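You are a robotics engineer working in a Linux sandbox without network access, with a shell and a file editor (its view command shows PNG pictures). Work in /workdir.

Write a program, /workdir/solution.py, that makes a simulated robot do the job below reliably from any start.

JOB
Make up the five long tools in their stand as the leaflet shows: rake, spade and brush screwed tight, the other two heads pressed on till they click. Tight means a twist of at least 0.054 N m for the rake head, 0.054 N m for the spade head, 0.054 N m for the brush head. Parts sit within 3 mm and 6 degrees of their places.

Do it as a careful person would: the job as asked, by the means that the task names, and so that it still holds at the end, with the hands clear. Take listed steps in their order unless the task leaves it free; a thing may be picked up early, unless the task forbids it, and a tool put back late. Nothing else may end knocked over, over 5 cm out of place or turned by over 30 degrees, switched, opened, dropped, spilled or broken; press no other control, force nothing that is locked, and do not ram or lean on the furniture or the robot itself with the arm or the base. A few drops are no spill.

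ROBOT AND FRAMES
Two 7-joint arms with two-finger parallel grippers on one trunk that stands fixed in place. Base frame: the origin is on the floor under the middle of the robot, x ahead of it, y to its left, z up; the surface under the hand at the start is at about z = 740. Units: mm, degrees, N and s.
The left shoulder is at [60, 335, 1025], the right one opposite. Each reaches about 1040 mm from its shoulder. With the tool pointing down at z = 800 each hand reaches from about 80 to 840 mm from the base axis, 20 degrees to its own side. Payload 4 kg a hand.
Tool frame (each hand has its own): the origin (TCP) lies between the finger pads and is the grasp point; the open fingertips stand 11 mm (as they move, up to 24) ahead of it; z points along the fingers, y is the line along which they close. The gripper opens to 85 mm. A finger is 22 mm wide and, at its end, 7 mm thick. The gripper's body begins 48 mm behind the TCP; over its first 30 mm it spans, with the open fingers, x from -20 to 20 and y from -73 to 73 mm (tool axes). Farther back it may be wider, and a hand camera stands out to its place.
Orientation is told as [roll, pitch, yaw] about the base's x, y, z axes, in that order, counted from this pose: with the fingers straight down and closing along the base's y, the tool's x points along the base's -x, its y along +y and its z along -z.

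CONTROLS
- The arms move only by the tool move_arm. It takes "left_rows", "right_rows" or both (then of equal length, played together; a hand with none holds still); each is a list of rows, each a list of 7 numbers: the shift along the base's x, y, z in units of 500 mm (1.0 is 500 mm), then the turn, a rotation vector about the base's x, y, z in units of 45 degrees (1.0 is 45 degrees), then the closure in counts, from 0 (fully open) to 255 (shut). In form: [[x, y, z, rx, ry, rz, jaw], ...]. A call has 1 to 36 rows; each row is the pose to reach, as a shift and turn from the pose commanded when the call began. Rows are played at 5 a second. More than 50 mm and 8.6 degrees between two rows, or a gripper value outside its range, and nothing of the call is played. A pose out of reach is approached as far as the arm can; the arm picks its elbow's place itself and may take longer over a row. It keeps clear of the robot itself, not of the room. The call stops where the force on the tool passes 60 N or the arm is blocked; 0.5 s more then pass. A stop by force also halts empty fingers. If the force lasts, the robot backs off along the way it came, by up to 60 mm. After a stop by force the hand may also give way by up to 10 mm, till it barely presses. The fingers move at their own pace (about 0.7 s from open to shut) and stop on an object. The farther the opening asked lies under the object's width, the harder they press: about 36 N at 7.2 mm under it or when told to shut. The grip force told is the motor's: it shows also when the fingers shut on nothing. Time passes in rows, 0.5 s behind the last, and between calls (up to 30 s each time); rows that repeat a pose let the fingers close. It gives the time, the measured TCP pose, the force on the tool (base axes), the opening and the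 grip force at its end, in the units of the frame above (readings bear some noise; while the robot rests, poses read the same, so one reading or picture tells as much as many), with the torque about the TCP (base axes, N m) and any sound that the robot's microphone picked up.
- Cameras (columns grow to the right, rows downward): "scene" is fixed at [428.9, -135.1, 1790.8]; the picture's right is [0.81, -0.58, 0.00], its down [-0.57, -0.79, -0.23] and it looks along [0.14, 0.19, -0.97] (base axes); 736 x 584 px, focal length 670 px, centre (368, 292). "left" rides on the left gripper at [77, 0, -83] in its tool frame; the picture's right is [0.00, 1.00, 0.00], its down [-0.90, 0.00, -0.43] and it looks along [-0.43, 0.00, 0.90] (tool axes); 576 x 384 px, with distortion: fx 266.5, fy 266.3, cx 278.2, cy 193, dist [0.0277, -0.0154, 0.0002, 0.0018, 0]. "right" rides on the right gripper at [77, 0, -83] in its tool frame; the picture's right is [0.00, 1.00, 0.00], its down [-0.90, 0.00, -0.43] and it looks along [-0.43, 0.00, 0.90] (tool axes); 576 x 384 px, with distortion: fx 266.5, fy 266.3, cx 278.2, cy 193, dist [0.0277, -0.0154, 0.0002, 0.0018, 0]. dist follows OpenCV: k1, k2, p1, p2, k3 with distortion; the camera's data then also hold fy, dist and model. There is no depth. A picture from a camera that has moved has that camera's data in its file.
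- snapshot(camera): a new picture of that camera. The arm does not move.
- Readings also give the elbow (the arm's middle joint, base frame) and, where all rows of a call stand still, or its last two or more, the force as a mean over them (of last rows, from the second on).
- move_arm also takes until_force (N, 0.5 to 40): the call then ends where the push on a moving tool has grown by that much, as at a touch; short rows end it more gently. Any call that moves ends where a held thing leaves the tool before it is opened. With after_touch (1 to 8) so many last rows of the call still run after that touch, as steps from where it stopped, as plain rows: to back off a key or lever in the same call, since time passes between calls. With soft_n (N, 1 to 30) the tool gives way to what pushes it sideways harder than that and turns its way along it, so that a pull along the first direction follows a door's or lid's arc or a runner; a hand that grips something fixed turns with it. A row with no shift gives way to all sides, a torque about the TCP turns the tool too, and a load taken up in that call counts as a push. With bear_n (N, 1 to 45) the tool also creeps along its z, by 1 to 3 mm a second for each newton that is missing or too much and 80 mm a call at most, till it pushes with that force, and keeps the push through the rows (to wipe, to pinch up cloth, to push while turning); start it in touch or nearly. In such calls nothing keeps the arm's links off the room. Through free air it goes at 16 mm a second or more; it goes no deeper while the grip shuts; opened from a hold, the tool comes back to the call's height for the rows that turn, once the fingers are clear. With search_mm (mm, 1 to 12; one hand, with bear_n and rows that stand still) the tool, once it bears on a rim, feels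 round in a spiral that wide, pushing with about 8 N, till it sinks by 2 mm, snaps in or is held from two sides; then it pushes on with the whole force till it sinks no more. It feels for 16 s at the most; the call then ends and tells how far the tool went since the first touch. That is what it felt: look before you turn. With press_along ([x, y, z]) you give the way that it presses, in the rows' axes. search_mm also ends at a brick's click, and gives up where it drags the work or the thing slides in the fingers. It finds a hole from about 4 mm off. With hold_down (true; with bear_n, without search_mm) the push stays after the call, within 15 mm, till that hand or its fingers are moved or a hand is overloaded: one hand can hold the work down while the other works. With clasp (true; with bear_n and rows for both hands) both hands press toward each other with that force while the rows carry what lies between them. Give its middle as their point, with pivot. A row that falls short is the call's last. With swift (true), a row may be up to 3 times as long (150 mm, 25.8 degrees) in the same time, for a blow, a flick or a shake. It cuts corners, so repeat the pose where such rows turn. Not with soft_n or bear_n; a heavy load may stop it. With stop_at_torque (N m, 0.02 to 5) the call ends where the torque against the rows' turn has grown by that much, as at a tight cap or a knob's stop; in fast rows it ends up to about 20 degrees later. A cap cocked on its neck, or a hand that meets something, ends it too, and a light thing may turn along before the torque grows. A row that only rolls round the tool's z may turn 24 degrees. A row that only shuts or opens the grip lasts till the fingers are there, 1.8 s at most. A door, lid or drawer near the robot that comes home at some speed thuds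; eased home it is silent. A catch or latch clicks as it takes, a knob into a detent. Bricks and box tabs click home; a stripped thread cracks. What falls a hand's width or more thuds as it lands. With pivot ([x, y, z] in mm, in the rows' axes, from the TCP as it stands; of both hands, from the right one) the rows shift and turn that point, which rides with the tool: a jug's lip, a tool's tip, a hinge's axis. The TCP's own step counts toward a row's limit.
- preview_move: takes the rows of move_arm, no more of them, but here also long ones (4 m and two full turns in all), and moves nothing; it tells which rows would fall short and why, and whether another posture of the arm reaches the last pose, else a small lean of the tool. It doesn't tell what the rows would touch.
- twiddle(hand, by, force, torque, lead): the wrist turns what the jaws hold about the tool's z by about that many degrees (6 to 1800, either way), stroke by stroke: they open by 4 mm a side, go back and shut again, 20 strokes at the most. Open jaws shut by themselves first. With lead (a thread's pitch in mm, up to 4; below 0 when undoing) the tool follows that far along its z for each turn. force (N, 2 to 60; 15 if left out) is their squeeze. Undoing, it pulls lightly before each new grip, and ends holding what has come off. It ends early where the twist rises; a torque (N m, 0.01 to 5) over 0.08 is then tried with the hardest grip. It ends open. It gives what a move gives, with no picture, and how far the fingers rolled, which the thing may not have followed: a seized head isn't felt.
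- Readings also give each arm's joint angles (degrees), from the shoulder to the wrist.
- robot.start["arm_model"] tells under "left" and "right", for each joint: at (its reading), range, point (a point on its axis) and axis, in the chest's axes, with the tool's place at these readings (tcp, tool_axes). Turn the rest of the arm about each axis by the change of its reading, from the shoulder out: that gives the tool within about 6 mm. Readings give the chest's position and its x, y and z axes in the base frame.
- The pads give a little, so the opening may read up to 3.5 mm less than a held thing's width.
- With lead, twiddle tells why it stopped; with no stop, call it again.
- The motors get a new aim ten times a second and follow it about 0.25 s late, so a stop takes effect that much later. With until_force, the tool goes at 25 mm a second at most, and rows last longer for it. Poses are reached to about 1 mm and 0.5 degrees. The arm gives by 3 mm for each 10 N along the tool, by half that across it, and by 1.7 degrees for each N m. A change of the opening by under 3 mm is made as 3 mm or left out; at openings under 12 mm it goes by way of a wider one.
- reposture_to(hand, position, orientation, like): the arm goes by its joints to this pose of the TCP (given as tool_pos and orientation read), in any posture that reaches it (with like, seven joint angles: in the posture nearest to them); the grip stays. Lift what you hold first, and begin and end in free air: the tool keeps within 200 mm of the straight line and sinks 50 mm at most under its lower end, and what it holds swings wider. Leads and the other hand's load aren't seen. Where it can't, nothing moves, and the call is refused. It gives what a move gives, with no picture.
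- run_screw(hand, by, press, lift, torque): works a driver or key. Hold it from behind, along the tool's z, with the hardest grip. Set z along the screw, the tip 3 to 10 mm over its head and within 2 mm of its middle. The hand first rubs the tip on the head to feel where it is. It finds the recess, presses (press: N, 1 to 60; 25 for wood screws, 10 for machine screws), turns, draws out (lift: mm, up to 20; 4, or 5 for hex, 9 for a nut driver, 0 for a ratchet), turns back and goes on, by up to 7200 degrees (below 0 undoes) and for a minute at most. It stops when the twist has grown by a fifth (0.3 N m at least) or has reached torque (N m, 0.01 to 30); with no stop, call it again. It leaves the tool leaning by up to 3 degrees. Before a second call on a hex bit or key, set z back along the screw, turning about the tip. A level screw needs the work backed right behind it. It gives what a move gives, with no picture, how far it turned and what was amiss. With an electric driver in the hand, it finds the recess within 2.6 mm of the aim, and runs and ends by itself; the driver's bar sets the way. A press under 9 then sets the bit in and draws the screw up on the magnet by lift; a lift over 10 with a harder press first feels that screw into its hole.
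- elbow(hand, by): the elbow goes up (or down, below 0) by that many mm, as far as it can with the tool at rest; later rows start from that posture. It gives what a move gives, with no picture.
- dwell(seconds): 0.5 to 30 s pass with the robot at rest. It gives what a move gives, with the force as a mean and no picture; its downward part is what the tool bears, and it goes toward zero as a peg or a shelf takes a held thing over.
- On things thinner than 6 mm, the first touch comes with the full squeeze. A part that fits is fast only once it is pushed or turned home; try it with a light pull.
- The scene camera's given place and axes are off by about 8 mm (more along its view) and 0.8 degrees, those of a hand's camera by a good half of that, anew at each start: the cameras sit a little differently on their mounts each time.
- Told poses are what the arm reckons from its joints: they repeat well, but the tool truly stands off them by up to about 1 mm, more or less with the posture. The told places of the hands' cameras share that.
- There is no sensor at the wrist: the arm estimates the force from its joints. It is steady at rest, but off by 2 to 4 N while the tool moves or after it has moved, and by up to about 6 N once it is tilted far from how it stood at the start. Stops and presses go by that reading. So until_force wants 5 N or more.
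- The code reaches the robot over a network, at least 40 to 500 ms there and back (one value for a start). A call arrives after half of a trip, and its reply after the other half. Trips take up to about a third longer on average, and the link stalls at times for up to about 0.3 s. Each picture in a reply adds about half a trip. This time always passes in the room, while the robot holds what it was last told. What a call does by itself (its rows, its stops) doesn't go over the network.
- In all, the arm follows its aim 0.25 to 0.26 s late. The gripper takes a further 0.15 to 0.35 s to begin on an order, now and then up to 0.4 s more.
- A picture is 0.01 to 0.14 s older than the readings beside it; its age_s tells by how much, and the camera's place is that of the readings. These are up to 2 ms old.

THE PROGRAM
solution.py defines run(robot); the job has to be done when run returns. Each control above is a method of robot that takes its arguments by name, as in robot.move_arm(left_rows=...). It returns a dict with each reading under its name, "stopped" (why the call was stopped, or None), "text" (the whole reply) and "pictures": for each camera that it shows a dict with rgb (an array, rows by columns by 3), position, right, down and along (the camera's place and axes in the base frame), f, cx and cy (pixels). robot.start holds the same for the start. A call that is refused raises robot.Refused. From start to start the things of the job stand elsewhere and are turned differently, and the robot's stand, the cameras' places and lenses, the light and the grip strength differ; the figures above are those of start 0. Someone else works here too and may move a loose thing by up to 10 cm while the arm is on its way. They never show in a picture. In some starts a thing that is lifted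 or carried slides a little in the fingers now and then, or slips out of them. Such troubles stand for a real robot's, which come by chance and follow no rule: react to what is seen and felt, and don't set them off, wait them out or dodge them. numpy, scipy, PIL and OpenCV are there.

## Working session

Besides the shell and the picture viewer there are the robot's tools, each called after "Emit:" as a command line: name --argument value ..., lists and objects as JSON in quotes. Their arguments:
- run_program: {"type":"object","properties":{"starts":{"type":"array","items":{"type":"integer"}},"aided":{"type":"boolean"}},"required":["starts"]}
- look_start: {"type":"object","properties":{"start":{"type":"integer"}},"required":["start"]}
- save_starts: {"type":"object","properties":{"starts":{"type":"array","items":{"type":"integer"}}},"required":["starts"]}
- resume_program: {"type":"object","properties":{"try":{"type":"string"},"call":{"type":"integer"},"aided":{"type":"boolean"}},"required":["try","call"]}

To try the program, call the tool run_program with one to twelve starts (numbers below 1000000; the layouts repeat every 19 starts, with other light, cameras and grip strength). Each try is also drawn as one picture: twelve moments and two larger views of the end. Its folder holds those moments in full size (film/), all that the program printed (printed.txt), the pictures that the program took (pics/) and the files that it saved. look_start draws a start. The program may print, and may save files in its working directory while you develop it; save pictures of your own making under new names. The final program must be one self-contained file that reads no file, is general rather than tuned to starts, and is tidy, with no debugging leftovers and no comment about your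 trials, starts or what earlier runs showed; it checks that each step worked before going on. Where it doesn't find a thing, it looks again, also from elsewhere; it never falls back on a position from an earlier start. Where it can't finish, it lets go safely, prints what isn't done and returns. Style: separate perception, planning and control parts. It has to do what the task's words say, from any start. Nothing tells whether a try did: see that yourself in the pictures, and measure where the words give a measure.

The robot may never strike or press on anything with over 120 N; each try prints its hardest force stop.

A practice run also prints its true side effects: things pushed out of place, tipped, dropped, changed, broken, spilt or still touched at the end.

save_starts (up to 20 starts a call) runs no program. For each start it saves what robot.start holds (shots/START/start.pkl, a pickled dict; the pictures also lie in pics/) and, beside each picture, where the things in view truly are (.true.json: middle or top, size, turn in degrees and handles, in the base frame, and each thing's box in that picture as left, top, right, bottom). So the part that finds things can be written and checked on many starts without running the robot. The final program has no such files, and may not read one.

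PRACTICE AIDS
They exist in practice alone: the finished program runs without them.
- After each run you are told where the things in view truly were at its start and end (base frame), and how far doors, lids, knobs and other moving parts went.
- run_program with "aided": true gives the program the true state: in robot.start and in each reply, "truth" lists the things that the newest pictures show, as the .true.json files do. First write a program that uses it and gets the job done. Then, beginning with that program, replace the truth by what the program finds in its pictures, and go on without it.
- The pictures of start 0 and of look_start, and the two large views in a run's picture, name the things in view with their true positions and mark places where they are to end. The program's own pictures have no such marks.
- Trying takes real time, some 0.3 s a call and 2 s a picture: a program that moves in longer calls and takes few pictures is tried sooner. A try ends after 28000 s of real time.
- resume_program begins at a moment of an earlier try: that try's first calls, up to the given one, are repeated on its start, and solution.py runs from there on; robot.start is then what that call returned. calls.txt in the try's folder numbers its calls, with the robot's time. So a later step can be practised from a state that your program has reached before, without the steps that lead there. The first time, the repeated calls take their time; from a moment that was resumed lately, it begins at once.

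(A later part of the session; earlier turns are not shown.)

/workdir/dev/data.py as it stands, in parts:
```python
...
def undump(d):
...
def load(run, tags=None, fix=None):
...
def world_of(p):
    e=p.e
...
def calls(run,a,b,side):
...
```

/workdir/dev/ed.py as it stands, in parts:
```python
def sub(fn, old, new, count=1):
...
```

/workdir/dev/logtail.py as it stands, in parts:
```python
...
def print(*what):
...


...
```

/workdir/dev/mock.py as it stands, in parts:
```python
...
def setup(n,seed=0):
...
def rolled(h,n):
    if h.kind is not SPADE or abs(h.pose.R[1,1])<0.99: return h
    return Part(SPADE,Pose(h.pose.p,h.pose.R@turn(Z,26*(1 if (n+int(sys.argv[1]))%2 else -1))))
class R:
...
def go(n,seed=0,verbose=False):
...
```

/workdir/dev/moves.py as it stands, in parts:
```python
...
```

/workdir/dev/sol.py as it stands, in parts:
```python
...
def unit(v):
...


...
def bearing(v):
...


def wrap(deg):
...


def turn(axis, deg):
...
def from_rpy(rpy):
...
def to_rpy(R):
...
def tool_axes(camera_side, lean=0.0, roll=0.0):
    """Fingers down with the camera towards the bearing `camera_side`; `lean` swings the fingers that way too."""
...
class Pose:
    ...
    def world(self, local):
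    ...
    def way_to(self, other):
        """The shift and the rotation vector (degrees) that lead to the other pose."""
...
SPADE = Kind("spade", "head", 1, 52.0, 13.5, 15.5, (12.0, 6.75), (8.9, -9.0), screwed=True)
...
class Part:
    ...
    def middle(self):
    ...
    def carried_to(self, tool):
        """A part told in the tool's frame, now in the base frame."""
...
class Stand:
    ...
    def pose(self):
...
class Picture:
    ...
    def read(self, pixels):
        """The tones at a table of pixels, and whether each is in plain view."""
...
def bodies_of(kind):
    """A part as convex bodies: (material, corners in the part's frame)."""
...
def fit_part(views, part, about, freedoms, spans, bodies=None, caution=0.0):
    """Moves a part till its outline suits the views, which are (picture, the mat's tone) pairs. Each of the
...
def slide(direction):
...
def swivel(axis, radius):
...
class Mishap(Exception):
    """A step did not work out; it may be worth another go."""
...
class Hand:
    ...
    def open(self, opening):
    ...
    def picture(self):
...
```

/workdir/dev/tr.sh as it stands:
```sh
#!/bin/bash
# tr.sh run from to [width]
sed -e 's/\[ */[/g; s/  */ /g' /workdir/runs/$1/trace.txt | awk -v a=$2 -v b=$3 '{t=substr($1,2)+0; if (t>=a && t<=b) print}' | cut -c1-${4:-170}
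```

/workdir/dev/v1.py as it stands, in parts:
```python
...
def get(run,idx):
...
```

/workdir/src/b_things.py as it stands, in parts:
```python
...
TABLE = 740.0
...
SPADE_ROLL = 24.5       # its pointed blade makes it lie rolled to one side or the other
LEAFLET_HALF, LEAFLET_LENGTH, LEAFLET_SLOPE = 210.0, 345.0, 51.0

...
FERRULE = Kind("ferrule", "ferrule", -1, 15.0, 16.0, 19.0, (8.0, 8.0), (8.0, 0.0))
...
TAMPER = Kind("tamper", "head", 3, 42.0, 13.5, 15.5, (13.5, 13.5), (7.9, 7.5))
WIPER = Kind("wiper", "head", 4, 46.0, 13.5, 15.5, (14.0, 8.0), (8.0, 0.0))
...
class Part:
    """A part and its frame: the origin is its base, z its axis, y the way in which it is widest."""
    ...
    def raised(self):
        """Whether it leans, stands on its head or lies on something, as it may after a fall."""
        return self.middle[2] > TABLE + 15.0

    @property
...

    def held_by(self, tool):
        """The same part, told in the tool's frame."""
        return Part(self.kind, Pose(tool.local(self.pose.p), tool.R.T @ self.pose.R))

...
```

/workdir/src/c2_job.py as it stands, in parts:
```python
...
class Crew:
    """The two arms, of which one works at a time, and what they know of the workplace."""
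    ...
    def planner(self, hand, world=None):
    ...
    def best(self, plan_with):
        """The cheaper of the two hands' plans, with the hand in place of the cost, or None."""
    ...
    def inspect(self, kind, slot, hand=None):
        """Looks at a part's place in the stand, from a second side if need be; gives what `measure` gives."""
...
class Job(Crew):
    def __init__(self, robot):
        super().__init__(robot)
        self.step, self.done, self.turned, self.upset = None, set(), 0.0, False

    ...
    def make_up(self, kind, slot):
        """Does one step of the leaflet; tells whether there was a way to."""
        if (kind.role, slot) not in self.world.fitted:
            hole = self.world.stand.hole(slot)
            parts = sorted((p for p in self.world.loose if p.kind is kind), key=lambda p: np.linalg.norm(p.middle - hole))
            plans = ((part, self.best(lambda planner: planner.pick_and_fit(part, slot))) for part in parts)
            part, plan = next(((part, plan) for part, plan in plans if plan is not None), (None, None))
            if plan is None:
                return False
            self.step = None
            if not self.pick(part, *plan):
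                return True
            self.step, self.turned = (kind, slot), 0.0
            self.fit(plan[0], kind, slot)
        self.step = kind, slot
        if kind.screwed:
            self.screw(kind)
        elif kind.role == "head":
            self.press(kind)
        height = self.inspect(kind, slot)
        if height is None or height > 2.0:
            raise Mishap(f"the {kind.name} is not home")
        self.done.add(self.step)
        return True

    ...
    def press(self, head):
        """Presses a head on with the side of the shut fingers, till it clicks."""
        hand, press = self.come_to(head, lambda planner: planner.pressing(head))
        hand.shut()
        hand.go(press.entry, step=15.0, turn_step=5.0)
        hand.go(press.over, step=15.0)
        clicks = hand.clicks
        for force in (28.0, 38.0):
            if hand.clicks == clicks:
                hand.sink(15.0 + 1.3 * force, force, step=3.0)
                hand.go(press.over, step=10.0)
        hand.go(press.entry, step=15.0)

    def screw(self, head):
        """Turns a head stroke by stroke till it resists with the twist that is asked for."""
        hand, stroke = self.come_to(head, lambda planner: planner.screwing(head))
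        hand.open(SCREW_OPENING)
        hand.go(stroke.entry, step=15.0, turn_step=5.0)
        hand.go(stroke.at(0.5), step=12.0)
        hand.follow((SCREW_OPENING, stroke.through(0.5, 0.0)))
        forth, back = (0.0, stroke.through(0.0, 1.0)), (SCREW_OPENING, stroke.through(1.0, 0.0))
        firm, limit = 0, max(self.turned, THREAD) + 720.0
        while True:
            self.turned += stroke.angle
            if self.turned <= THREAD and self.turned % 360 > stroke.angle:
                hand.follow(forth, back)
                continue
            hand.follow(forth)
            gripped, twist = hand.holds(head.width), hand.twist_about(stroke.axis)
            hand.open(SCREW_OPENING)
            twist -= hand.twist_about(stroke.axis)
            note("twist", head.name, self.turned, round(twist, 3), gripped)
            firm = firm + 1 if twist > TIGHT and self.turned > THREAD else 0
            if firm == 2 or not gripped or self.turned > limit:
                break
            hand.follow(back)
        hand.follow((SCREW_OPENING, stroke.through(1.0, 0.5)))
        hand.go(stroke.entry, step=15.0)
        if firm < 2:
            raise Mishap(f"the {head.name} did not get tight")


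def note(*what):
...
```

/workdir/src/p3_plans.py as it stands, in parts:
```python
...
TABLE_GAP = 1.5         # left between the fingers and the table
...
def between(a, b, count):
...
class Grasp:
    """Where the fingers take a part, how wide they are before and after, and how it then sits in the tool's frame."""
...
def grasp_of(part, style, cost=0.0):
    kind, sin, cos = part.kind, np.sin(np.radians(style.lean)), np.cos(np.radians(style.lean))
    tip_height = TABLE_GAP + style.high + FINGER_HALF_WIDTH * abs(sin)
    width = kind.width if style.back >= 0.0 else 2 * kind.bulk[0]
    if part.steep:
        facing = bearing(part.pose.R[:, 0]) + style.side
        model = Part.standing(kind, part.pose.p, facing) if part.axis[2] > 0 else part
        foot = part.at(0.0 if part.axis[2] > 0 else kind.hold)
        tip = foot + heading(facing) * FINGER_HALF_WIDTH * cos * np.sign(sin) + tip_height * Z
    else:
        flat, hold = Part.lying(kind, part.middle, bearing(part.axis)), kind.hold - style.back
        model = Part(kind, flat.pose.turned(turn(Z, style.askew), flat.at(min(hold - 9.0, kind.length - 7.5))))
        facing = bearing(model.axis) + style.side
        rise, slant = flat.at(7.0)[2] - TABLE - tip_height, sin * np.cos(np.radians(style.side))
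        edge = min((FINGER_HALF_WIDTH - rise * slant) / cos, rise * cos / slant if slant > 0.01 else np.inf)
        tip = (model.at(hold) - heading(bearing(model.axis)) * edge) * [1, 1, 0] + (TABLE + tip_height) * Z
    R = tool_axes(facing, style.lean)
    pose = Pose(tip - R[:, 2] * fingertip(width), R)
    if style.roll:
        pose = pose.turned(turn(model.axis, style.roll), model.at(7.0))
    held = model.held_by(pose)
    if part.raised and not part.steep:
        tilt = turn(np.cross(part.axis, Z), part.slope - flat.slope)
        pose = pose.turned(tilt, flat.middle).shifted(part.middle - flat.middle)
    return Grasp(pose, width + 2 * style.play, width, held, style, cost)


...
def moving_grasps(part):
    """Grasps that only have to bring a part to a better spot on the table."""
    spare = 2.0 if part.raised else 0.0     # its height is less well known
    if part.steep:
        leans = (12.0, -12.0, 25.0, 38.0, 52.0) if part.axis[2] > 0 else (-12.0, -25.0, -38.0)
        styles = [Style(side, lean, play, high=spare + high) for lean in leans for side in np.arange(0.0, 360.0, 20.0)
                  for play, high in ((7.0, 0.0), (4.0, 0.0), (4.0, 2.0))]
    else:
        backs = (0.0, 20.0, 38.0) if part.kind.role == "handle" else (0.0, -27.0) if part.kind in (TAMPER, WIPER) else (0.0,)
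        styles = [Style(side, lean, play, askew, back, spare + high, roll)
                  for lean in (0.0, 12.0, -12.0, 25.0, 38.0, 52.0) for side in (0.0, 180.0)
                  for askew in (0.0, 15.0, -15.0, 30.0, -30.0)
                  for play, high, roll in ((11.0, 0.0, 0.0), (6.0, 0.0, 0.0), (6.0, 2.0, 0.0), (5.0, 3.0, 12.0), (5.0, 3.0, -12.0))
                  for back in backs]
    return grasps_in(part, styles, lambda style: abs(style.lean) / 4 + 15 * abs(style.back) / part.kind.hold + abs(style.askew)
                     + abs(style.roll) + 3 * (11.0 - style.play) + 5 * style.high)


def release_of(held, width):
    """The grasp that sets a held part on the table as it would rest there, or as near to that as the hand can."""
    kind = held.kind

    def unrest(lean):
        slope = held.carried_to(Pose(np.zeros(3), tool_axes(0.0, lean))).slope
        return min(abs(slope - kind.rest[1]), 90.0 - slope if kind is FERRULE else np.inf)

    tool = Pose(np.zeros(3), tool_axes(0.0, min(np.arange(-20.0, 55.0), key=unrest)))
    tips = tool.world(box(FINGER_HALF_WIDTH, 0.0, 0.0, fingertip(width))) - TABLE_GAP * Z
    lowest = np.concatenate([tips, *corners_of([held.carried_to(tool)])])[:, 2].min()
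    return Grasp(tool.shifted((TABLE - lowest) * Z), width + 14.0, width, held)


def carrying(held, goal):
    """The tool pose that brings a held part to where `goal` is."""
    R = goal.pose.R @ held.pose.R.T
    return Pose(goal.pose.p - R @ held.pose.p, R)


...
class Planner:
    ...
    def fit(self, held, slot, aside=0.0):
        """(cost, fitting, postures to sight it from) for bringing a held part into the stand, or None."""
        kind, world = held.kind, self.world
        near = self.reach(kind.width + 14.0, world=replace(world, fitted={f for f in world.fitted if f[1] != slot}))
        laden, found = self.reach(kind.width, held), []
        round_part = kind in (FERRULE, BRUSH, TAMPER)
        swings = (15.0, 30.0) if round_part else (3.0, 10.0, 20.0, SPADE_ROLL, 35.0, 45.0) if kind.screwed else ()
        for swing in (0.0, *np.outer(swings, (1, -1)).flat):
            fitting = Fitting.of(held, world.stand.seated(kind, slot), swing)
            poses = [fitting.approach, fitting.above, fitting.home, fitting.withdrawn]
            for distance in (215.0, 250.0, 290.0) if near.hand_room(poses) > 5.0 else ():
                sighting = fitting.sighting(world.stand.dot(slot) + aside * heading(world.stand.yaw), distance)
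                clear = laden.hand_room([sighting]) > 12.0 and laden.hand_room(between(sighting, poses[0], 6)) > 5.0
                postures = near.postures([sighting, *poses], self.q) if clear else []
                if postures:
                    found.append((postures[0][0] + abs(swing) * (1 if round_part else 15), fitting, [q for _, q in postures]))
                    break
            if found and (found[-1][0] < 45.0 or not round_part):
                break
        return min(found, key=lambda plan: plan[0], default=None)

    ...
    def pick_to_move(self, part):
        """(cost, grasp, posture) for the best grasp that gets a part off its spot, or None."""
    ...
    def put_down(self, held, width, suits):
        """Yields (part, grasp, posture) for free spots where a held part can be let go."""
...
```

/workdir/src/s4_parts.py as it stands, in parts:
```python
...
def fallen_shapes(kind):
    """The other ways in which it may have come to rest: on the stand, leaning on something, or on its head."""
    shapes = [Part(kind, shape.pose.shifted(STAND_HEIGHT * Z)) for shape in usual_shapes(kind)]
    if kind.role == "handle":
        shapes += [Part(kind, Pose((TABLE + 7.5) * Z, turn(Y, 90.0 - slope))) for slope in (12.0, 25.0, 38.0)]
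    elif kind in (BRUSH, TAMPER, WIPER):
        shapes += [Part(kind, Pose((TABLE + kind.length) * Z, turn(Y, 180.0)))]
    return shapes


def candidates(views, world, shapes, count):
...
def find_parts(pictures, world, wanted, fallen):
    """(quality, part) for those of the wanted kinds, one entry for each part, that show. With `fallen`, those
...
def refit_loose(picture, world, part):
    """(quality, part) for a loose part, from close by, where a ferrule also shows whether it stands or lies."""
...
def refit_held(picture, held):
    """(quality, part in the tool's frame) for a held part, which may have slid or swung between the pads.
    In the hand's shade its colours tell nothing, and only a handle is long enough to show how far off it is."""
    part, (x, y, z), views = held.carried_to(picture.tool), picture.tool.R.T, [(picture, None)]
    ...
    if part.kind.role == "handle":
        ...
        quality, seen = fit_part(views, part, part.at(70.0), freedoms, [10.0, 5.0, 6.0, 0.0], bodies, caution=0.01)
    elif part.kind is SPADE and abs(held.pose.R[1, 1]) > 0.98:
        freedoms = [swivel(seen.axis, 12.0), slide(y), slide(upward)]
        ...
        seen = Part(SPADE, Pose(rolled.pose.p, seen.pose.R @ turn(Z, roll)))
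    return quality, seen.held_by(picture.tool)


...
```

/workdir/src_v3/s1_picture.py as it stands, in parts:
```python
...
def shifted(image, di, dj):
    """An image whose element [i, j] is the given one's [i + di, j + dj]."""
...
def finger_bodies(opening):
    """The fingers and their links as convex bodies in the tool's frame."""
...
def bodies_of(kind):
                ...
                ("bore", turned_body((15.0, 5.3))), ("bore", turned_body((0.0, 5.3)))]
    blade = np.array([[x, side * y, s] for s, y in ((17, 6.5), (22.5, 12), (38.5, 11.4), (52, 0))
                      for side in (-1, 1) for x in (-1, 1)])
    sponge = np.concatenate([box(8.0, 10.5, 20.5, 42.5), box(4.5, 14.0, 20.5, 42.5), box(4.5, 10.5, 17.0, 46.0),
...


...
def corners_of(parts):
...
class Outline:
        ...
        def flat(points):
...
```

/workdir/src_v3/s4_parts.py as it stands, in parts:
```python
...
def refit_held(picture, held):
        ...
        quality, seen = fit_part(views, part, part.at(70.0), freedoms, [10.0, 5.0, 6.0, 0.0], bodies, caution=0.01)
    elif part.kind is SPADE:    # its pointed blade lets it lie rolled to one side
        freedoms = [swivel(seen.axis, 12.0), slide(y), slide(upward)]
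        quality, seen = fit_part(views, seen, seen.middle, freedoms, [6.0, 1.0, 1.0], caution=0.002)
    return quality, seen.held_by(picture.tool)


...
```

```bash
cd /workdir/dev; ./tr.sh 029_start11 1590 1870 150 | grep -v "find_parts\|heard" | head -40; echo; ./tr.sh 029_start13 120 160 150; ./tr.sh 029_start13 790 885 150 | grep -v find_parts; echo; ./tr.sh 029_start3 1545 1590 150
```

```text
[1597s c752 p73] sink -> touch of 28.0 at 13.0 N: tcp [679.60261046 111.1923457 909.76613863] f [-0.1 2. 1.5] w 13.7 base z 904.2
[1600s c754 p73] press 
[1605s c758 p74] refit_stand err [0.7 1.1] z 781.8 yaw 0.2
[1605s c758 p74] refit_seated q 0.51 h 4.3 true err [0. 0.7 -4.2] tilt 0 yaw 80
[1615s c762 p74] sink -> touch of 51.4 at 28.0 N: tcp [680.40261046 114.5923457 957.46613863] f [1. 1.2 2. ] w 0.0
[1622s c768 p75] refit_stand err [0.9 0.7] z 781.7 yaw 0.1
[1622s c768 p75] refit_seated q 0.54 h 0.9 true err [-0.9 1.2 -0.3] tilt 4 yaw 80
[1622s c768 p75] make_up wiper 4 cpu 32
[1622s c768 p75] pick wiper [587. 268. 748.] left [0.0, 0.0, 6.0, 0.0, 1.0, 0.0, 0.0] 
[1641s c777 p76] refit_loose q 0.64 moved [-0.1 0.2 0. ] err [-0.1 0.2 0. ] tilt 90
[1648s c782 p76] fit wiper 4 
[1650s c784 p77] refit_held q 0.61 moved [1.5 0.1 0.8] 0.0deg w 14.0 err [0.3 1.1 -1.1] tilt 90
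[1656s c786 p77] STOPPED reposture_to stopped (left hand): the held thing left the tool; the commanded pose is now the measured one
[1656s c786 p77] PRINT Setback: the left arm was stopped on its way.
[1656s c786 p77] take_stock cpu 32
[1694s c810 p83] refit_stand err [0.4 1.2] z 781.8 yaw 0.2
[1702s c814 p84] refit_stand err [0.8 1. ] z 781.6 yaw 0.2
[1702s c814 p84] refit_seated q 0.14 h -1.8 true err [79.4 -140.2 168.6] tilt 90 yaw 79
[1706s c817 p85] refit_stand err [0.8 1.2] z 781.7 yaw 0.1
[1706s c817 p85] refit_seated q 0.15 h 7.2 true err [79.3 -140.1 168.7] tilt 90 yaw 79
[1721s c821 p86] make_up wiper 4 cpu 51
[1721s c821 p86] pick wiper [608. 199. 761.] right [0.0, -25.0, 7.0, 0.0, 0.0, 2.0, 0.0] 
[1740s c826 p87] refit_loose q 0.38 moved [-0.1 1.7 0. ] err [-4.7 4.1 7. ] tilt 90
[1752s c834 p87] PRINT Setback: the fingers did not get the wiper as they should.
[1752s c834 p87] take_stock cpu 52
[1794s c859 p93] refit_stand err [0.2 1.2] z 781.8 yaw 0.2
[1804s c864 p94] refit_stand err [0.4 1.8] z 782.3 yaw 0.2
[1804s c864 p94] refit_seated q 0.13 h -2.2 true err [79. -139.5 169.3] tilt 90 yaw 79
[1809s c867 p95] refit_stand err [0.1 1.6] z 781.9 yaw 0.2
[1809s c867 p95] refit_seated q 0.15 h 6.2 true err [78.7 -139.6 168.9] tilt 90 yaw 79
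[1823s c871 p96] make_up wiper 4 cpu 70
[1823s c871 p96] pick wiper [605. 201. 764.] left [320.0, -12.0, 7.0, 0.0, 0.0, 2.0, 0.0] 
[1848s c878 p97] refit_loose q 0.42 moved [1.9 -1.1 0. ] err [-6. 2.6 10. ] tilt 90
[1858s c884 p97] PRINT Setback: the fingers did not get the wiper as they should.
[1858s c884 p97] take_stock cpu 71

[120s c57 p12] calibrate 6 pics fix [-0.5 0.8 2.2 -0.5 0.2 -0.1] err [-0.2 -0. ] z 782.1 yaw -0.2
[120s c57 p12] find_limits front 467.0 wall 627.0 border -244.0 leaflet [928. 24.] (np.float64(10.5), 220.0)
[120s c57 p12] find_parts 15/15 red:0.67 yel:0.65 gre:0.61 blu:0.69 whi:0.65 fer:0.72 fer:0.70 fer:0.75 fer:0.71 fer:0.68 rak:0.65 spa:0.64 bru:0.71 t
[120s c57 p12] clear_the_way cpu 6
[120s c57 p12] pick rake [850. 102. 745.] right [180.0, 38.0, 5.0, -15.0, 4.0, 3.0, 12.0] 
[142s c65 p13] refit_loose q 0.71 moved [0.5 0.2 0. ] err [1.7 -0. 0.1] tilt 101
[152s c72 p13] STOPPED move_arm stopped in row 4 (right hand): the held thing left the tool; the commanded pose is now the measured one
[152s c72 p13] PRINT Setback: the right hand did not get where it should.
[152s c72 p13] take_stock cpu 8
[796s c457 p64] fit ferrule 4 
[797s c459 p65] refit_held q 0.76 moved [0.3 0.6 0.2] 0.0deg w 16.0 err [-0.3 -0.5 -0.5] tilt 0
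[803s c463 p66] refit_held q 0.73 moved [0.4 0.3 0.3] 0.0deg w 16.0 err [0.6 -0.3 0.2] tilt 0
[803s c463 p66] refit_stand err [-0.1 -0.6] z 781.5 yaw -0.1
[811s c467 p66] sink -> free of 28.0 at 8.0 N: tcp [718.14819687 168.71781571 914.01766701] f [1.8 1.4 -1.5] w 16.0 base z 887.7
[814s c468 p66] sink -> free of 60.1 at 10.0 N: tcp [718.74819687 169.11781571 856.11766701] f [0.4 -0.2 1.7] w 16.0 base z 829.8
[824s c474 p67] refit_stand err [-0.6 -0.5] z 781.7 yaw -0.2
[824s c474 p67] refit_seated q 0.47 h 2.5 true err [-1.2 0.1 0.2] tilt 0 
[824s c474 p67] PRINT Setback: the ferrule is not home.
[824s c474 p67] take_stock cpu 26
[864s c497 p73] refit_stand err [-0.1 -0.3] z 781.5 yaw -0.2
[874s c502 p74] refit_stand err [-0.2 -0.7] z 781.8 yaw -0.1
[874s c502 p74] refit_seated q 0.50 h 1.9 true err [-0.8 -0.1 0.3] tilt 0 
[874s c502 p74] make_up ferrule 4 cpu 30
[878s c504 p75] refit_stand err [-0.7 -0.6] z 781.6 yaw -0.1
[878s c504 p75] refit_seated q 0.51 h 2.7 true err [-1.4 0. 0.1] tilt 0 
[878s c504 p75] PRINT Setback: the ferrule is not home.
[878s c504 p75] take_stock cpu 30

[1548s c798 p79] fit wiper 4 
[1550s c800 p80] refit_held q 0.65 moved [1.6 -0.6 0.9] 0.0deg w 13.9 err [-0.2 1. -1.2] tilt 90
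[1556s c804 p81] refit_held q 0.59 moved [-0.9 0.8 -0.5] 0.0deg w 13.9 err [0.6 0.3 -0.2] tilt 29
[1556s c804 p81] refit_stand err [0. -0.2] z 781.5 yaw -0.2
[1563s c808 p81] sink -> touch of 28.0 at 13.0 N: tcp [628.55046211 -45.26404462 906.22659458] f [2.8 0.3 5.2] w 13.9 base z 903.7
[1566s c810 p81] press 
[1571s c814 p82] refit_stand err [0.5 -0.2] z 781.2 yaw -0.3
[1571s c814 p82] refit_seated q 0.53 h 5.4 true err [0.9 -0.7 -4.8] tilt 0 yaw 0
[1579s c818 p82] heard snap
[1579s c818 p82] sink -> touch of 51.4 at 28.0 N: tcp [629.95046211 -44.36404462 962.12659458] f [0.9 0.2 4.4] w 0.0
[1586s c824 p83] refit_stand err [0.3 -0.3] z 781.2 yaw -0.2
[1586s c824 p83] refit_seated q 0.52 h 2.2 true err [-0.2 0.3 -0.8] tilt 4 yaw -1
[1586s c824 p83] PRINT Setback: the wiper is not home.
[1586s c824 p83] take_stock cpu 41
```

```bash
cd /workdir/dev; for r in 8 10 11 12 3; do awk '/pick spade/{f=1} /make_up brush/{f=0} f' ../runs/029_start$r/trace.txt | grep "pick spade\|refit_held\|refit_seated" | tail -5 | sed -e 's/\[ */[/g; s/  */ /g' | cut -c1-120; echo; done
```

```text
[878s c491 p58] pick spade [727. -30. 745.] right [0.0, -12.0, 6.0, 0.0, 0.0, 0.0, 0.0] 
[899s c505 p60] refit_held q 0.46 moved [-0.5 -0.2 -0.3] 24.5deg w 14.0 err [-0.5 1.3 0.2] tilt 98
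[910s c511 p61] refit_held q 0.54 moved [0.2 1. 0.1] 0.0deg w 14.0 err [-0.1 -0.6 0.2] tilt 24
[928s c524 p62] refit_seated q 0.59 h 1.8 true err [0.9 -1.8 -2.5] tilt 0 yaw -14
[1148s c607 p63] refit_seated q 0.60 h -0.4 true err [0.2 -1.4 0.3] tilt 0 yaw -16

[997s c569 p69] pick spade [554. -150. 745.] left [0.0, 0.0, 6.0, 0.0, 1.0, 0.0, 0.0] 
[1017s c582 p71] refit_held q 0.65 moved [-0.1 0. -0. ] 24.5deg w 13.5 err [-1.5 0.2 -0.2] tilt 99
[1028s c587 p72] refit_held q 0.50 moved [1. -0. 0.5] 0.0deg w 13.5 err [-0.2 -0.3 -0.9] tilt 36
[1047s c599 p73] refit_seated q 0.59 h 2.9 true err [-0.7 1.3 -3.2] tilt 0 yaw -35
[1238s c660 p74] refit_seated q 0.57 h -0.1 true err [-0.5 1.3 -0.4] tilt 0 yaw -36

[1000s c520 p60] pick spade [678. -90. 745.] right [0.0, 0.0, 6.0, 0.0, 1.0, 0.0, 0.0] 
[1027s c536 p62] refit_held q 0.65 moved [-0.2 -1.9 -0.1] 24.5deg w 14.0 err [-0.6 1.4 -0.1] tilt 98
[1037s c541 p63] refit_held q 0.63 moved [-0.9 0.4 -0.4] 0.0deg w 14.0 err [-0.9 0.5 -0.3] tilt 36
[1058s c553 p64] refit_seated q 0.47 h 2.8 true err [0.2 1.2 -3. ] tilt 0 yaw 17
[1306s c640 p65] refit_seated q 0.44 h -0.2 true err [0. 1.1 0.2] tilt 0 yaw 16

[970s c533 p65] pick spade [622. -184. 745.] right [0.0, 0.0, 6.0, 0.0, 1.0, 0.0, 0.0] 
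[996s c549 p67] refit_held q 0.66 moved [0.4 0.8 0.3] 24.5deg w 13.6 err [0.7 -1. -0.7] tilt 98
[1003s c553 p68] refit_held q 0.59 moved [-0.6 -0. -0.3] 0.0deg w 13.6 err [0.4 -0.5 0.5] tilt 36
[1021s c566 p69] refit_seated q 0.44 h 3.2 true err [-0.1 -0.1 -2.9] tilt 0 yaw -8
[1209s c627 p70] refit_seated q 0.45 h 0.1 true err [0.1 0.1 0.1] tilt 0 yaw -11

[856s c482 p63] pick spade [701. -166. 745.] right [0.0, 0.0, 6.0, 0.0, 1.0, 0.0, 0.0] 
[892s c502 p65] refit_held q 0.69 moved [-0.6 -1.5 -0.3] 24.5deg w 13.6 err [1.6 -0.8 0.3] tilt 99
[904s c507 p66] refit_held q 0.58 moved [0.3 1.6 0.2] 0.0deg w 13.6 err [0.5 -0.5 -1.5] tilt 37
[922s c520 p67] refit_seated q 0.44 h 2.6 true err [0. -0.8 -2.4] tilt 0 yaw -8
[1199s c628 p68] refit_seated q 0.43 h -0.7 true err [0.1 0.1 0.3] tilt 0 yaw -12
```

```bash
cd /workdir/dev; python moves.py 029 | cut -c1-200; for a in "10 455 478" "12 385 414" "13 705 735"; do set -- $a; ./tr.sh 029_start$1 $2 $3 130 | grep "pick\|refit_loose\|PRINT\|STOP"; done; python - <<'E'
from data import *
for run in ('029_start10','029_start12','029_start13'):
    L=pickle.load(open(f'/workdir/runs/{run}/log.pkl','rb')); tr=open(f'/workdir/runs/{run}/trace.txt').read().splitlines()
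    l=[l for l in tr if 'did not get the ferrule' in l][0]; c=int(l.split()[1][1:]); i=int(l.split()[2][1:-1])-1
    side=L[i]['side']; calls(run,c-4,c,side); part=undump(L[i]['part'])
    before=[np.array(t['centre']) for t in L[i]['truth'] if t['name']=='ferrule']; after={tuple(t['centre']):t['tilt'] for e in L[i+1:i+7] for t in e['truth'] if t['name']=='ferrule' and t['centre'][2]<800}
    print('   target',part.middle.round(),'after',after)
for run in sorted(glob.glob('/workdir/runs/02[489]*')):
    try: L=pickle.load(open(f'{run}/log.pkl','rb'))
    except Exception: continue
    last={t['name'][:3]:t['tilt'] for e in L for t in e['truth'] if t['centre'][2]>825 and t['name'][:3] in ('tam','wip','blu','whi','rak','spa','bru')}
    if 'tam' in last: print(run[14:],last)
E
```

```text
029_start10 spade [-237. -154.    0.] t0-0 p16 pick
029_start11 yellow [  11. -372.    0.] t0-0 p13 pick | tamper [-298.  -11.    1.] t0-0 p14 pick | wiper [-159.  305.    0.] t0-0 p15 pick
029_start12 wiper [-183.  228.    0.] t0-0 p13 pick
029_start13 rake [ 0. 12.  0.] t0-0 p13 look_round | rake [-303. -318.    0.] t0-0 p20 pick
029_start3 
029_start8 yellow [-1. 68.  0.] t0-0 p13 pick
[460s c271 p36] pick ferrule [617. 360. 748.] left [30.0, 38.0, 7.0, 0.0, 0.0, 0.0, 0.0] 
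[466s c275 p37] refit_loose q 0.57 moved [-0.4 0.6 0. ] err [-1.4 0.6 0.5] tilt 0
[476s c283 p37] PRINT Setback: the fingers did not get the ferrule as they should.
[386s c233 p33] pick ferrule [774. 124. 748.] left [270.0, 33.0, 7.0, 0.0, 0.0, 0.0, 0.0] 
[401s c241 p34] refit_loose q 0.64 moved [0.1 -0.1 0. ] err [0.9 -0.4 0.5] tilt 0
[412s c249 p34] PRINT Setback: the fingers did not get the ferrule as they should.
[713s c408 p56] pick ferrule [657. 489. 748.] left [60.0, 38.0, 7.0, 0.0, 0.0, 0.0, 0.0] 
[722s c413 p57] refit_loose q 0.63 moved [0.7 0.8 0. ] err [0. -0.3 0.5] tilt 0
[733s c421 p57] PRINT Setback: the fingers did not get the ferrule as they should.
279 move 469.4 [594.8, 348.8, 791.2] 29.5 [1.4, -1.7, 1.8]  
280 move 471.4 [610.8, 358.2, 767.2] 29.5 [0.6, -1.8, 2.7]  
281 move 472.8 [610.7, 358.1, 767.1] 0.0 [0.7, -1.7, 2.6]  
282 move 474.2 [610.7, 358.1, 767.1] 30.0 [0.6, -1.7, 2.7]  
283 move 476.2 [562.9, 330.2, 838.8] 30.0 [0.7, -2.0, 2.0]  
   target [617. 360. 748.] after {(699.0, 400.0, 747.0): 0, (546.0, 313.0, 747.0): 0, (547.0, 355.0, 747.0): 0, (487.0, 305.0, 747.0): 0, (528.0, 390.0, 747.0): 0}
245 move 405.3 [773.4, 143.7, 793.2] 30.3 [-0.9, -0.1, 1.7]  
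246 move 407.2 [772.9, 127.5, 767.9] 30.3 [-0.5, 0.4, 2.5]  
247 move 408.6 [773.0, 127.6, 768.0] 0.0 [-0.4, 0.6, 2.5]  
248 move 410.0 [773.0, 127.7, 768.1] 29.9 [-0.4, 0.5, 2.5]  
249 move 412.0 [773.3, 177.8, 843.8] 29.9 [-1.1, -1.2, 0.8]  
   target [774. 124. 748.] after {(478.0, 301.0, 747.0): 0, (668.0, 361.0, 747.0): 0, (771.0, 219.0, 747.0): 0, (523.0, 255.0, 747.0): 0, (787.0, 406.0, 747.0): 0}
417 move 726.3 [645.4, 468.7, 791.0] 29.6 [-0.3, 2.4, -1.8]  
418 move 728.4 [655.0, 485.1, 767.7] 29.6 [0.8, 1.3, -1.2]  
419 move 729.7 [654.9, 484.9, 767.8] 0.0 [0.8, 1.3, -1.1]  
420 move 731.3 [654.9, 484.9, 767.8] 30.0 [0.8, 1.3, -1.2]  
421 move 733.4 [627.0, 436.4, 838.5] 30.0 [-0.5, 1.5, -1.6]  
   target [657. 489. 748.] after {(578.0, 458.0, 747.0): 0}
024_start1 {'blu': 0, 'whi': 0, 'rak': 0, 'spa': 0, 'bru': 0, 'tam': 0, 'wip': 0}
024_start2 {'blu': 0, 'whi': 0, 'rak': 0, 'spa': 0, 'bru': 0, 'tam': 0, 'wip': 0}
028_start12 {'blu': 45, 'whi': 0, 'rak': 50, 'spa': 50, 'bru': 51, 'tam': 46}
028_start2 {'blu': 0, 'whi': 0, 'rak': 0, 'spa': 0, 'bru': 0, 'tam': 0, 'wip': 0}
028_start4 {'blu': 0, 'whi': 0, 'rak': 0, 'spa': 0, 'bru': 0, 'tam': 4, 'wip': 1}
028_start7 {'blu': 0, 'whi': 0, 'rak': 0, 'spa': 0, 'bru': 0, 'tam': 2, 'wip': 0}
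029_start10 {'blu': 0, 'whi': 0, 'rak': 0, 'spa': 0, 'bru': 0, 'tam': 0, 'wip': 4}
029_start11 {'blu': 0, 'whi': 0, 'rak': 0, 'spa': 0, 'bru': 0, 'tam': 4}
029_start12 {'blu': 0, 'whi': 0, 'rak': 0, 'spa': 0, 'bru': 0, 'tam': 4, 'wip': 0}
029_start3 {'blu': 0, 'whi': 0, 'rak': 0, 'spa': 0, 'bru': 0, 'tam': 4, 'wip': 0}
029_start8 {'blu': 0, 'whi': 0, 'rak': 0, 'spa': 0, 'bru': 0, 'tam': 4, 'wip': 2}
```

```bash
cd /workdir/dev; cat > t42.py <<'E'
from data import *
for run in sorted(glob.glob('/workdir/runs/02[89]*')):
    P=[p for p in load(run,tags=('check_hold','come_to')) if p.e['task'][0]=='spade']
    if len(P)<3: continue
    C=pickle.load(open(run+'/calls.pkl','rb'))[0]; side=P[0].side
    c=[c for c in C[P[1].e['call']:P[2].e['call']] if 'until_force' in c['args']][-1]
    hb=bearing(from_rpy(c['reply'][side+'_orientation'])[:,2]); yaw=[t['yaw'] for t in P[2].truth if t['name'][:3]=='spa'][0]
    true=wrap(2*(yaw-hb-90))/2; out=[]
    base=undump(P[0].e['load'])
    for p in P[:2]:
        part=base.carried_to(p.tool); y=p.tool.R[:,1]; views=[(p,None)]
        upward=np.cross(y,unit(part.middle-p.eye.p)); q,seen=fit_part(views,part,part.middle,[slide(y),slide(upward)],[3.0,9.0],caution=0.005)
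        for caution in (0.002,0.0):
            q,r=fit_part(views,seen,seen.middle,[swivel(seen.axis,12.0),slide(y),slide(upward)],[6.0,1.0,1.0],caution=caution)
            out.append(round(seen.pose.way_to(r.pose)[1]@seen.axis))
    print(run[14:],'true',round(true),out)
E
python t42.py
```

```text
028_start12 true 12 [16, 16, 17, 17]
028_start2 true 2 [9, 9, 10, 10]
028_start4 true -12 [-18, -19, -18, -18]
028_start7 true -10 [-16, -16, -15, -15]
029_start10 true -10 [10, 10, -12, -12]
029_start11 true -8 [-22, -22, -18, -18]
029_start12 true 14 [24, 24, 19, 19]
029_start3 true 6 [13, 13, -13, -13]
029_start8 true 1 [13, -14, -13, -14]
```

```bash
cd /workdir/dev; cat > t42.py <<'E'
from data import *
D=[]
for run in sorted(glob.glob('/workdir/runs/02[89]*')):
    P=[p for p in load(run,tags=('check_hold','come_to')) if p.e['task'][0]=='spade']
    if len(P)<3: continue
    C=pickle.load(open(run+'/calls.pkl','rb'))[0]; side=P[0].side
    c=[c for c in C[P[1].e['call']:P[2].e['call']] if 'until_force' in c['args']][-1]
    hb=bearing(from_rpy(c['reply'][side+'_orientation'])[:,2]); yaw=[t['yaw'] for t in P[2].truth if t['name'][:3]=='spa'][0]
    D.append((wrap(2*(yaw-hb-90))/2,P[:2],undump(P[0].e['load'])))
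print([round(d[0]) for d in D])
B=bodies_of(SPADE); old=B[1][1].copy()
for w1,w2,th in ((12,11.4,1),(11.5,11,1),(11.2,11.2,0.7),(11,10.6,1),(11.5,10.5,0.7),(10.7,10.7,0.7)):
    B[1][1][:]=np.array([[x, side * y, s] for s, y in ((17, 6.5), (22.5, w1), (38.5, w2), (52, 0)) for side in (-1, 1) for x in (-th, th)])
    out=[[],[]];qs=[]
    for true,P,base in D:
      for i,p in enumerate(P):
        part=base.carried_to(p.tool); y=p.tool.R[:,1]; views=[(p,None)]
        upward=np.cross(y,unit(part.middle-p.eye.p)); q,seen=fit_part(views,part,part.middle,[slide(y),slide(upward)],[3.0,9.0],caution=0.005)
        q,r=fit_part(views,seen,seen.middle,[swivel(seen.axis,12.0),slide(y),slide(upward)],[4.0,1.0,1.0],caution=0.002)
        out[i].append(round(seen.pose.way_to(r.pose)[1]@seen.axis-true)); qs.append(q)
    print(w1,w2,th,round(np.mean(qs),3),*out)
E
python t42.py
```

```text
[12, 2, -12, -10, -10, -8, 14, 6, 1]
12 11.4 1 0.619 [4, 8, -7, -6, 20, -14, 10, 6, 12] [6, 8, -6, -6, -1, -10, 5, -19, -14]
11.5 11 1 0.632 [-3, 0, 4, -2, 8, -7, 5, -6, -3] [-3, -4, 3, 0, 5, -2, -5, -7, 4]
11.2 11.2 0.7 0.616 [-2, 0, 3, 1, 7, -4, 2, -7, -3] [-3, -1, 0, 0, 7, -5, -4, -6, 2]
11 10.6 1 0.61 [-2, -1, 5, 3, 5, 0, -3, -9, -2] [-7, -3, 2, 4, 10, 6, -12, -7, -6]
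11.5 10.5 0.7 0.628 [-3, -2, 6, 3, 7, 0, -3, -9, 0] [-7, -4, 4, 5, 9, 4, -12, -7, -5]
10.7 10.7 0.7 0.586 [-4, 3, 6, 7, 9, 4, -6, -12, -2] [-7, -4, 5, 5, 10, 4, -11, -9, -8]
```

```bash
cd /workdir/src; PYTHONPATH=../dev python - <<'E'
from ed import *
between('s4_parts.py','''    elif part.kind is SPADE and''','''    return quality, seen.held_by(picture.tool)''','''    elif part.kind is SPADE:    # its pointed blade lets it lie rolled to one side
        freedoms = [swivel(seen.axis, 12.0), slide(y), slide(upward)]
        quality, seen = fit_part(views, seen, seen.middle, freedoms, [3.0, 1.0, 1.0], caution=0.002)
''')
between('b_things.py','SPADE_ROLL','LEAFLET_HALF, LEAFLET_LENGTH','')
sub('p3_plans.py','(3.0, 10.0, 20.0, SPADE_ROLL, 35.0, 45.0)','(3.0, 10.0, 20.0, 30.0)')
sub('s1_picture.py','(22.5, 12), (38.5, 11.4), (52, 0))\n                      for side in (-1, 1) for x in (-1, 1)])','(22.5, 11.5), (38.5, 11.2), (52, 0))\n                      for side in (-1, 1) for x in (-0.9, 0.9)])')
# ---- wiper on its edge
sub('b_things.py','''        """Whether it leans, stands on its head or lies on something, as it may after a fall."""
        return self.middle[2] > TABLE + 15.0
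''','''        """Whether it leans, is on its head or edge, or lies on something, as it may after a fall."""
        return self.middle[2] > TABLE + 15.0 or self.on_edge

    @property
    def on_edge(self):
        return self.kind is WIPER and abs(self.pose.R[2, 1]) > 0.7
''')
sub('b_things.py','''    def held_by(self, tool):''','''    def rolled(self, deg):
        return Part(self.kind, Pose(self.pose.p, self.pose.R @ turn(Z, deg)))

    def held_by(self, tool):''')
sub('s4_parts.py','''        shapes += [Part(kind, Pose((TABLE + kind.length) * Z, turn(Y, 180.0)))]
    return shapes''','''        shapes += [Part(kind, Pose((TABLE + kind.length) * Z, turn(Y, 180.0)))]
    if kind is WIPER:
        shapes += [Part(kind, Pose((TABLE + kind.bulk[0]) * Z, turn(Y, 90.0))).rolled(90.0)]
    return shapes''')
sub('p3_plans.py','''    held = model.held_by(pose)
''','''    held = model.rolled(90.0 * part.on_edge).held_by(pose)
''')
sub('p3_plans.py','''        backs = (0.0, 20.0, 38.0) if part.kind.role == "handle" else (0.0, -27.0) if part.kind in (TAMPER, WIPER) else (0.0,)
''','''        bulky = part.kind in (TAMPER, WIPER) and not part.on_edge
        backs = (0.0, 20.0, 38.0) if part.kind.role == "handle" else (0.0, -27.0) if bulky else (0.0,)
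''')
between('p3_plans.py','''def release_of(held, width):''','''def carrying(held, goal):''','''def release_of(held, width):
    """The grasp that sets a held part on the table as it would rest there, or as near to that as the hand can.
    A wiper that is held on edge is tipped so far that it falls flat."""
    kind, opening = held.kind, width + 14.0

    def unrest(tool):
        part = held.carried_to(tool)
        on_edge = max(abs(part.pose.R[2, 1]) - 0.5, 0.0) if kind is WIPER else 0.0
        slope = min(abs(part.slope - kind.rest[1]), 90.0 - part.slope if kind is FERRULE else np.inf)
        return slope + 100 * on_edge + 10 * abs(tool.R[2, 1])

    tool = min((Pose(np.zeros(3), tool_axes(0.0, lean, roll)) for lean in np.arange(-20.0, 55.0)
                for roll in (0.0, 12.0, -12.0, 45.0, -45.0)), key=unrest)
    fingers = tool.world(np.concatenate(finger_bodies(width) + finger_bodies(opening))) - TABLE_GAP * Z
    lowest = np.concatenate([fingers, *corners_of([held.carried_to(tool)])])[:, 2].min()
    return Grasp(tool.shifted((TABLE - lowest) * Z), opening, width, held)


''')
# ---- home check
sub('c2_job.py','''        if kind.screwed:
            self.screw(kind)
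        elif kind.role == "head":
            self.press(kind)
        height = self.inspect(kind, slot)
        if height is None or height > 2.0:''','''        if kind.role == "head" and kind not in self.fastened and (self.screw if kind.screwed else self.press)(kind):
            self.fastened.add(kind)
        height = self.inspect(kind, slot)
        if height is None or height > (2.0 if kind.role == "head" and kind not in self.fastened else 4.5):
            self.fastened.discard(kind)''')
sub('c2_job.py','self.step, self.done, self.turned, self.upset = None, set(), 0.0, False','self.step, self.done, self.fastened, self.turned, self.upset = None, set(), set(), 0.0, False')
sub('c2_job.py','''"""Presses a head on with the side of the shut fingers, till it clicks."""''','''"""Presses a head on with the side of the shut fingers; tells whether it clicked."""''')
sub('c2_job.py','''        hand.go(press.entry, step=15.0)

    def screw''','''        hand.go(press.entry, step=15.0)
        return hand.clicks > clicks

    def screw''')
sub('c2_job.py','''            raise Mishap(f"the {head.name} did not get tight")
''','''            raise Mishap(f"the {head.name} did not get tight")
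        return True
''')
E
cd ../dev; python build.py logtail; sed -i 's/h.pose.R@turn(Z,26\*/h.pose.R@turn(Z,12*/' mock.py; cat > t43.py <<'E'
from v1 import *
np.set_printoptions(suppress=True,precision=1,linewidth=200)
for idx,h in (([77,78,79,80,81,82],86),([87,88,89,90,91,92],96)):
    P=get('029_start11',idx); w=world_of(P[-1]); w.loose=[]
    t0=time.time()
    for pics in (P,P+get('029_start11',[h-1])):
        F=find_parts(pics,w,[WIPER],True); print([(round(q,2),p.middle,p.on_edge,p.steep,round(bearing(p.axis)),round(p.slope)) for q,p in F],round(time.time()-t0))
    hp=get('029_start11',[h])[0]; q,p=refit_loose(hp,w,F[0][1]); print('  hover',hp.e['tag'],round(q,2),p.middle,round(bearing(p.axis)),[(t['centre'],t['yaw']) for t in hp.truth if t['name'][:3]=='wip'])
import mock
start,st,loose,lim=mock.setup(11); robot=mock.R(); robot.start=start; c=Crew(robot); c.world=replace(w,loose=[p])
for h in c.hands: h.q=c.rests[h]
hand,g,q=c.best(lambda pl:pl.pick_to_move(p)); print(hand.side,g.style,g.pose.p)
r=release_of(g.held,13.5); part=g.held.carried_to(r.pose); print(to_rpy(r.pose.R),part.middle,part.pose.R[2,1])
print([ (a.middle,b.pose.p) for a,b,_ in islice(c.planner(hand).put_down(g.held,13.5,lambda p:True),2)])
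E
python t43.py 0
```

```text
2336 lines
[(0.57, array([613.5, 197.7, 753.7]), np.True_, np.False_, 162, 3)] 9
[(0.57, array([613.6, 198.1, 753.4]), np.True_, np.False_, 163, 3)] 22
  hover pick 0.64 [613.7 198.  753.4] 164 [([613.0, 197.0, 754.0], -15.0)]
[(0.56, array([613.5, 197.7, 753.4]), np.True_, np.False_, 162, 4)] 9
[(0.56, array([613. , 198.1, 753.9]), np.True_, np.False_, 162, 2)] 21
  hover pick 0.62 [614.7 197.2 753.9] 164 [([613.0, 197.0, 754.0], -15.0)]
left Style(side=0.0, lean=-12.0, play=11.0, askew=0.0, back=np.float64(1.0), high=2.0, roll=0.0) [629.8 192.8 775.4]
[-45.  -8. 180.] [ 17.3  12.9 758.9] 0.7138593792346148
[(array([527., 238., 748.]), array([511.8, 222.7, 774.3])), (array([527., 178., 748.]), array([505.4, 177.9, 774.3]))]
```

```bash
cd /workdir/dev; (python mock.py 0 4 11 12 13 > m0.txt 2>&1 & python mock.py 1 10 14 3 > m1.txt 2>&1; wait); cat m0.txt m1.txt | sed 's/\(red\|yel\|gre\|blu\|whi\|fer\|rak\|spa\|bru\|tam\|wip\):[lr][-0-9]* //g; s/scr:[lr][0-9]* //g; s/ 15 sim//' | cut -c1-170
```

```text
4 1162 cpu 15 DOWN wip:rB DOWN OK
11 1235 cpu 20 DOWN DOWN DOWN OK
12 1162 cpu 13 wip:l25B DOWN OK
13 1176 cpu 11 DOWN OK
10 1185 cpu 17 DOWN DOWN OK
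14 1198 cpu 15 DOWN OK
3 1141 cpu 15 DOWN OK
```

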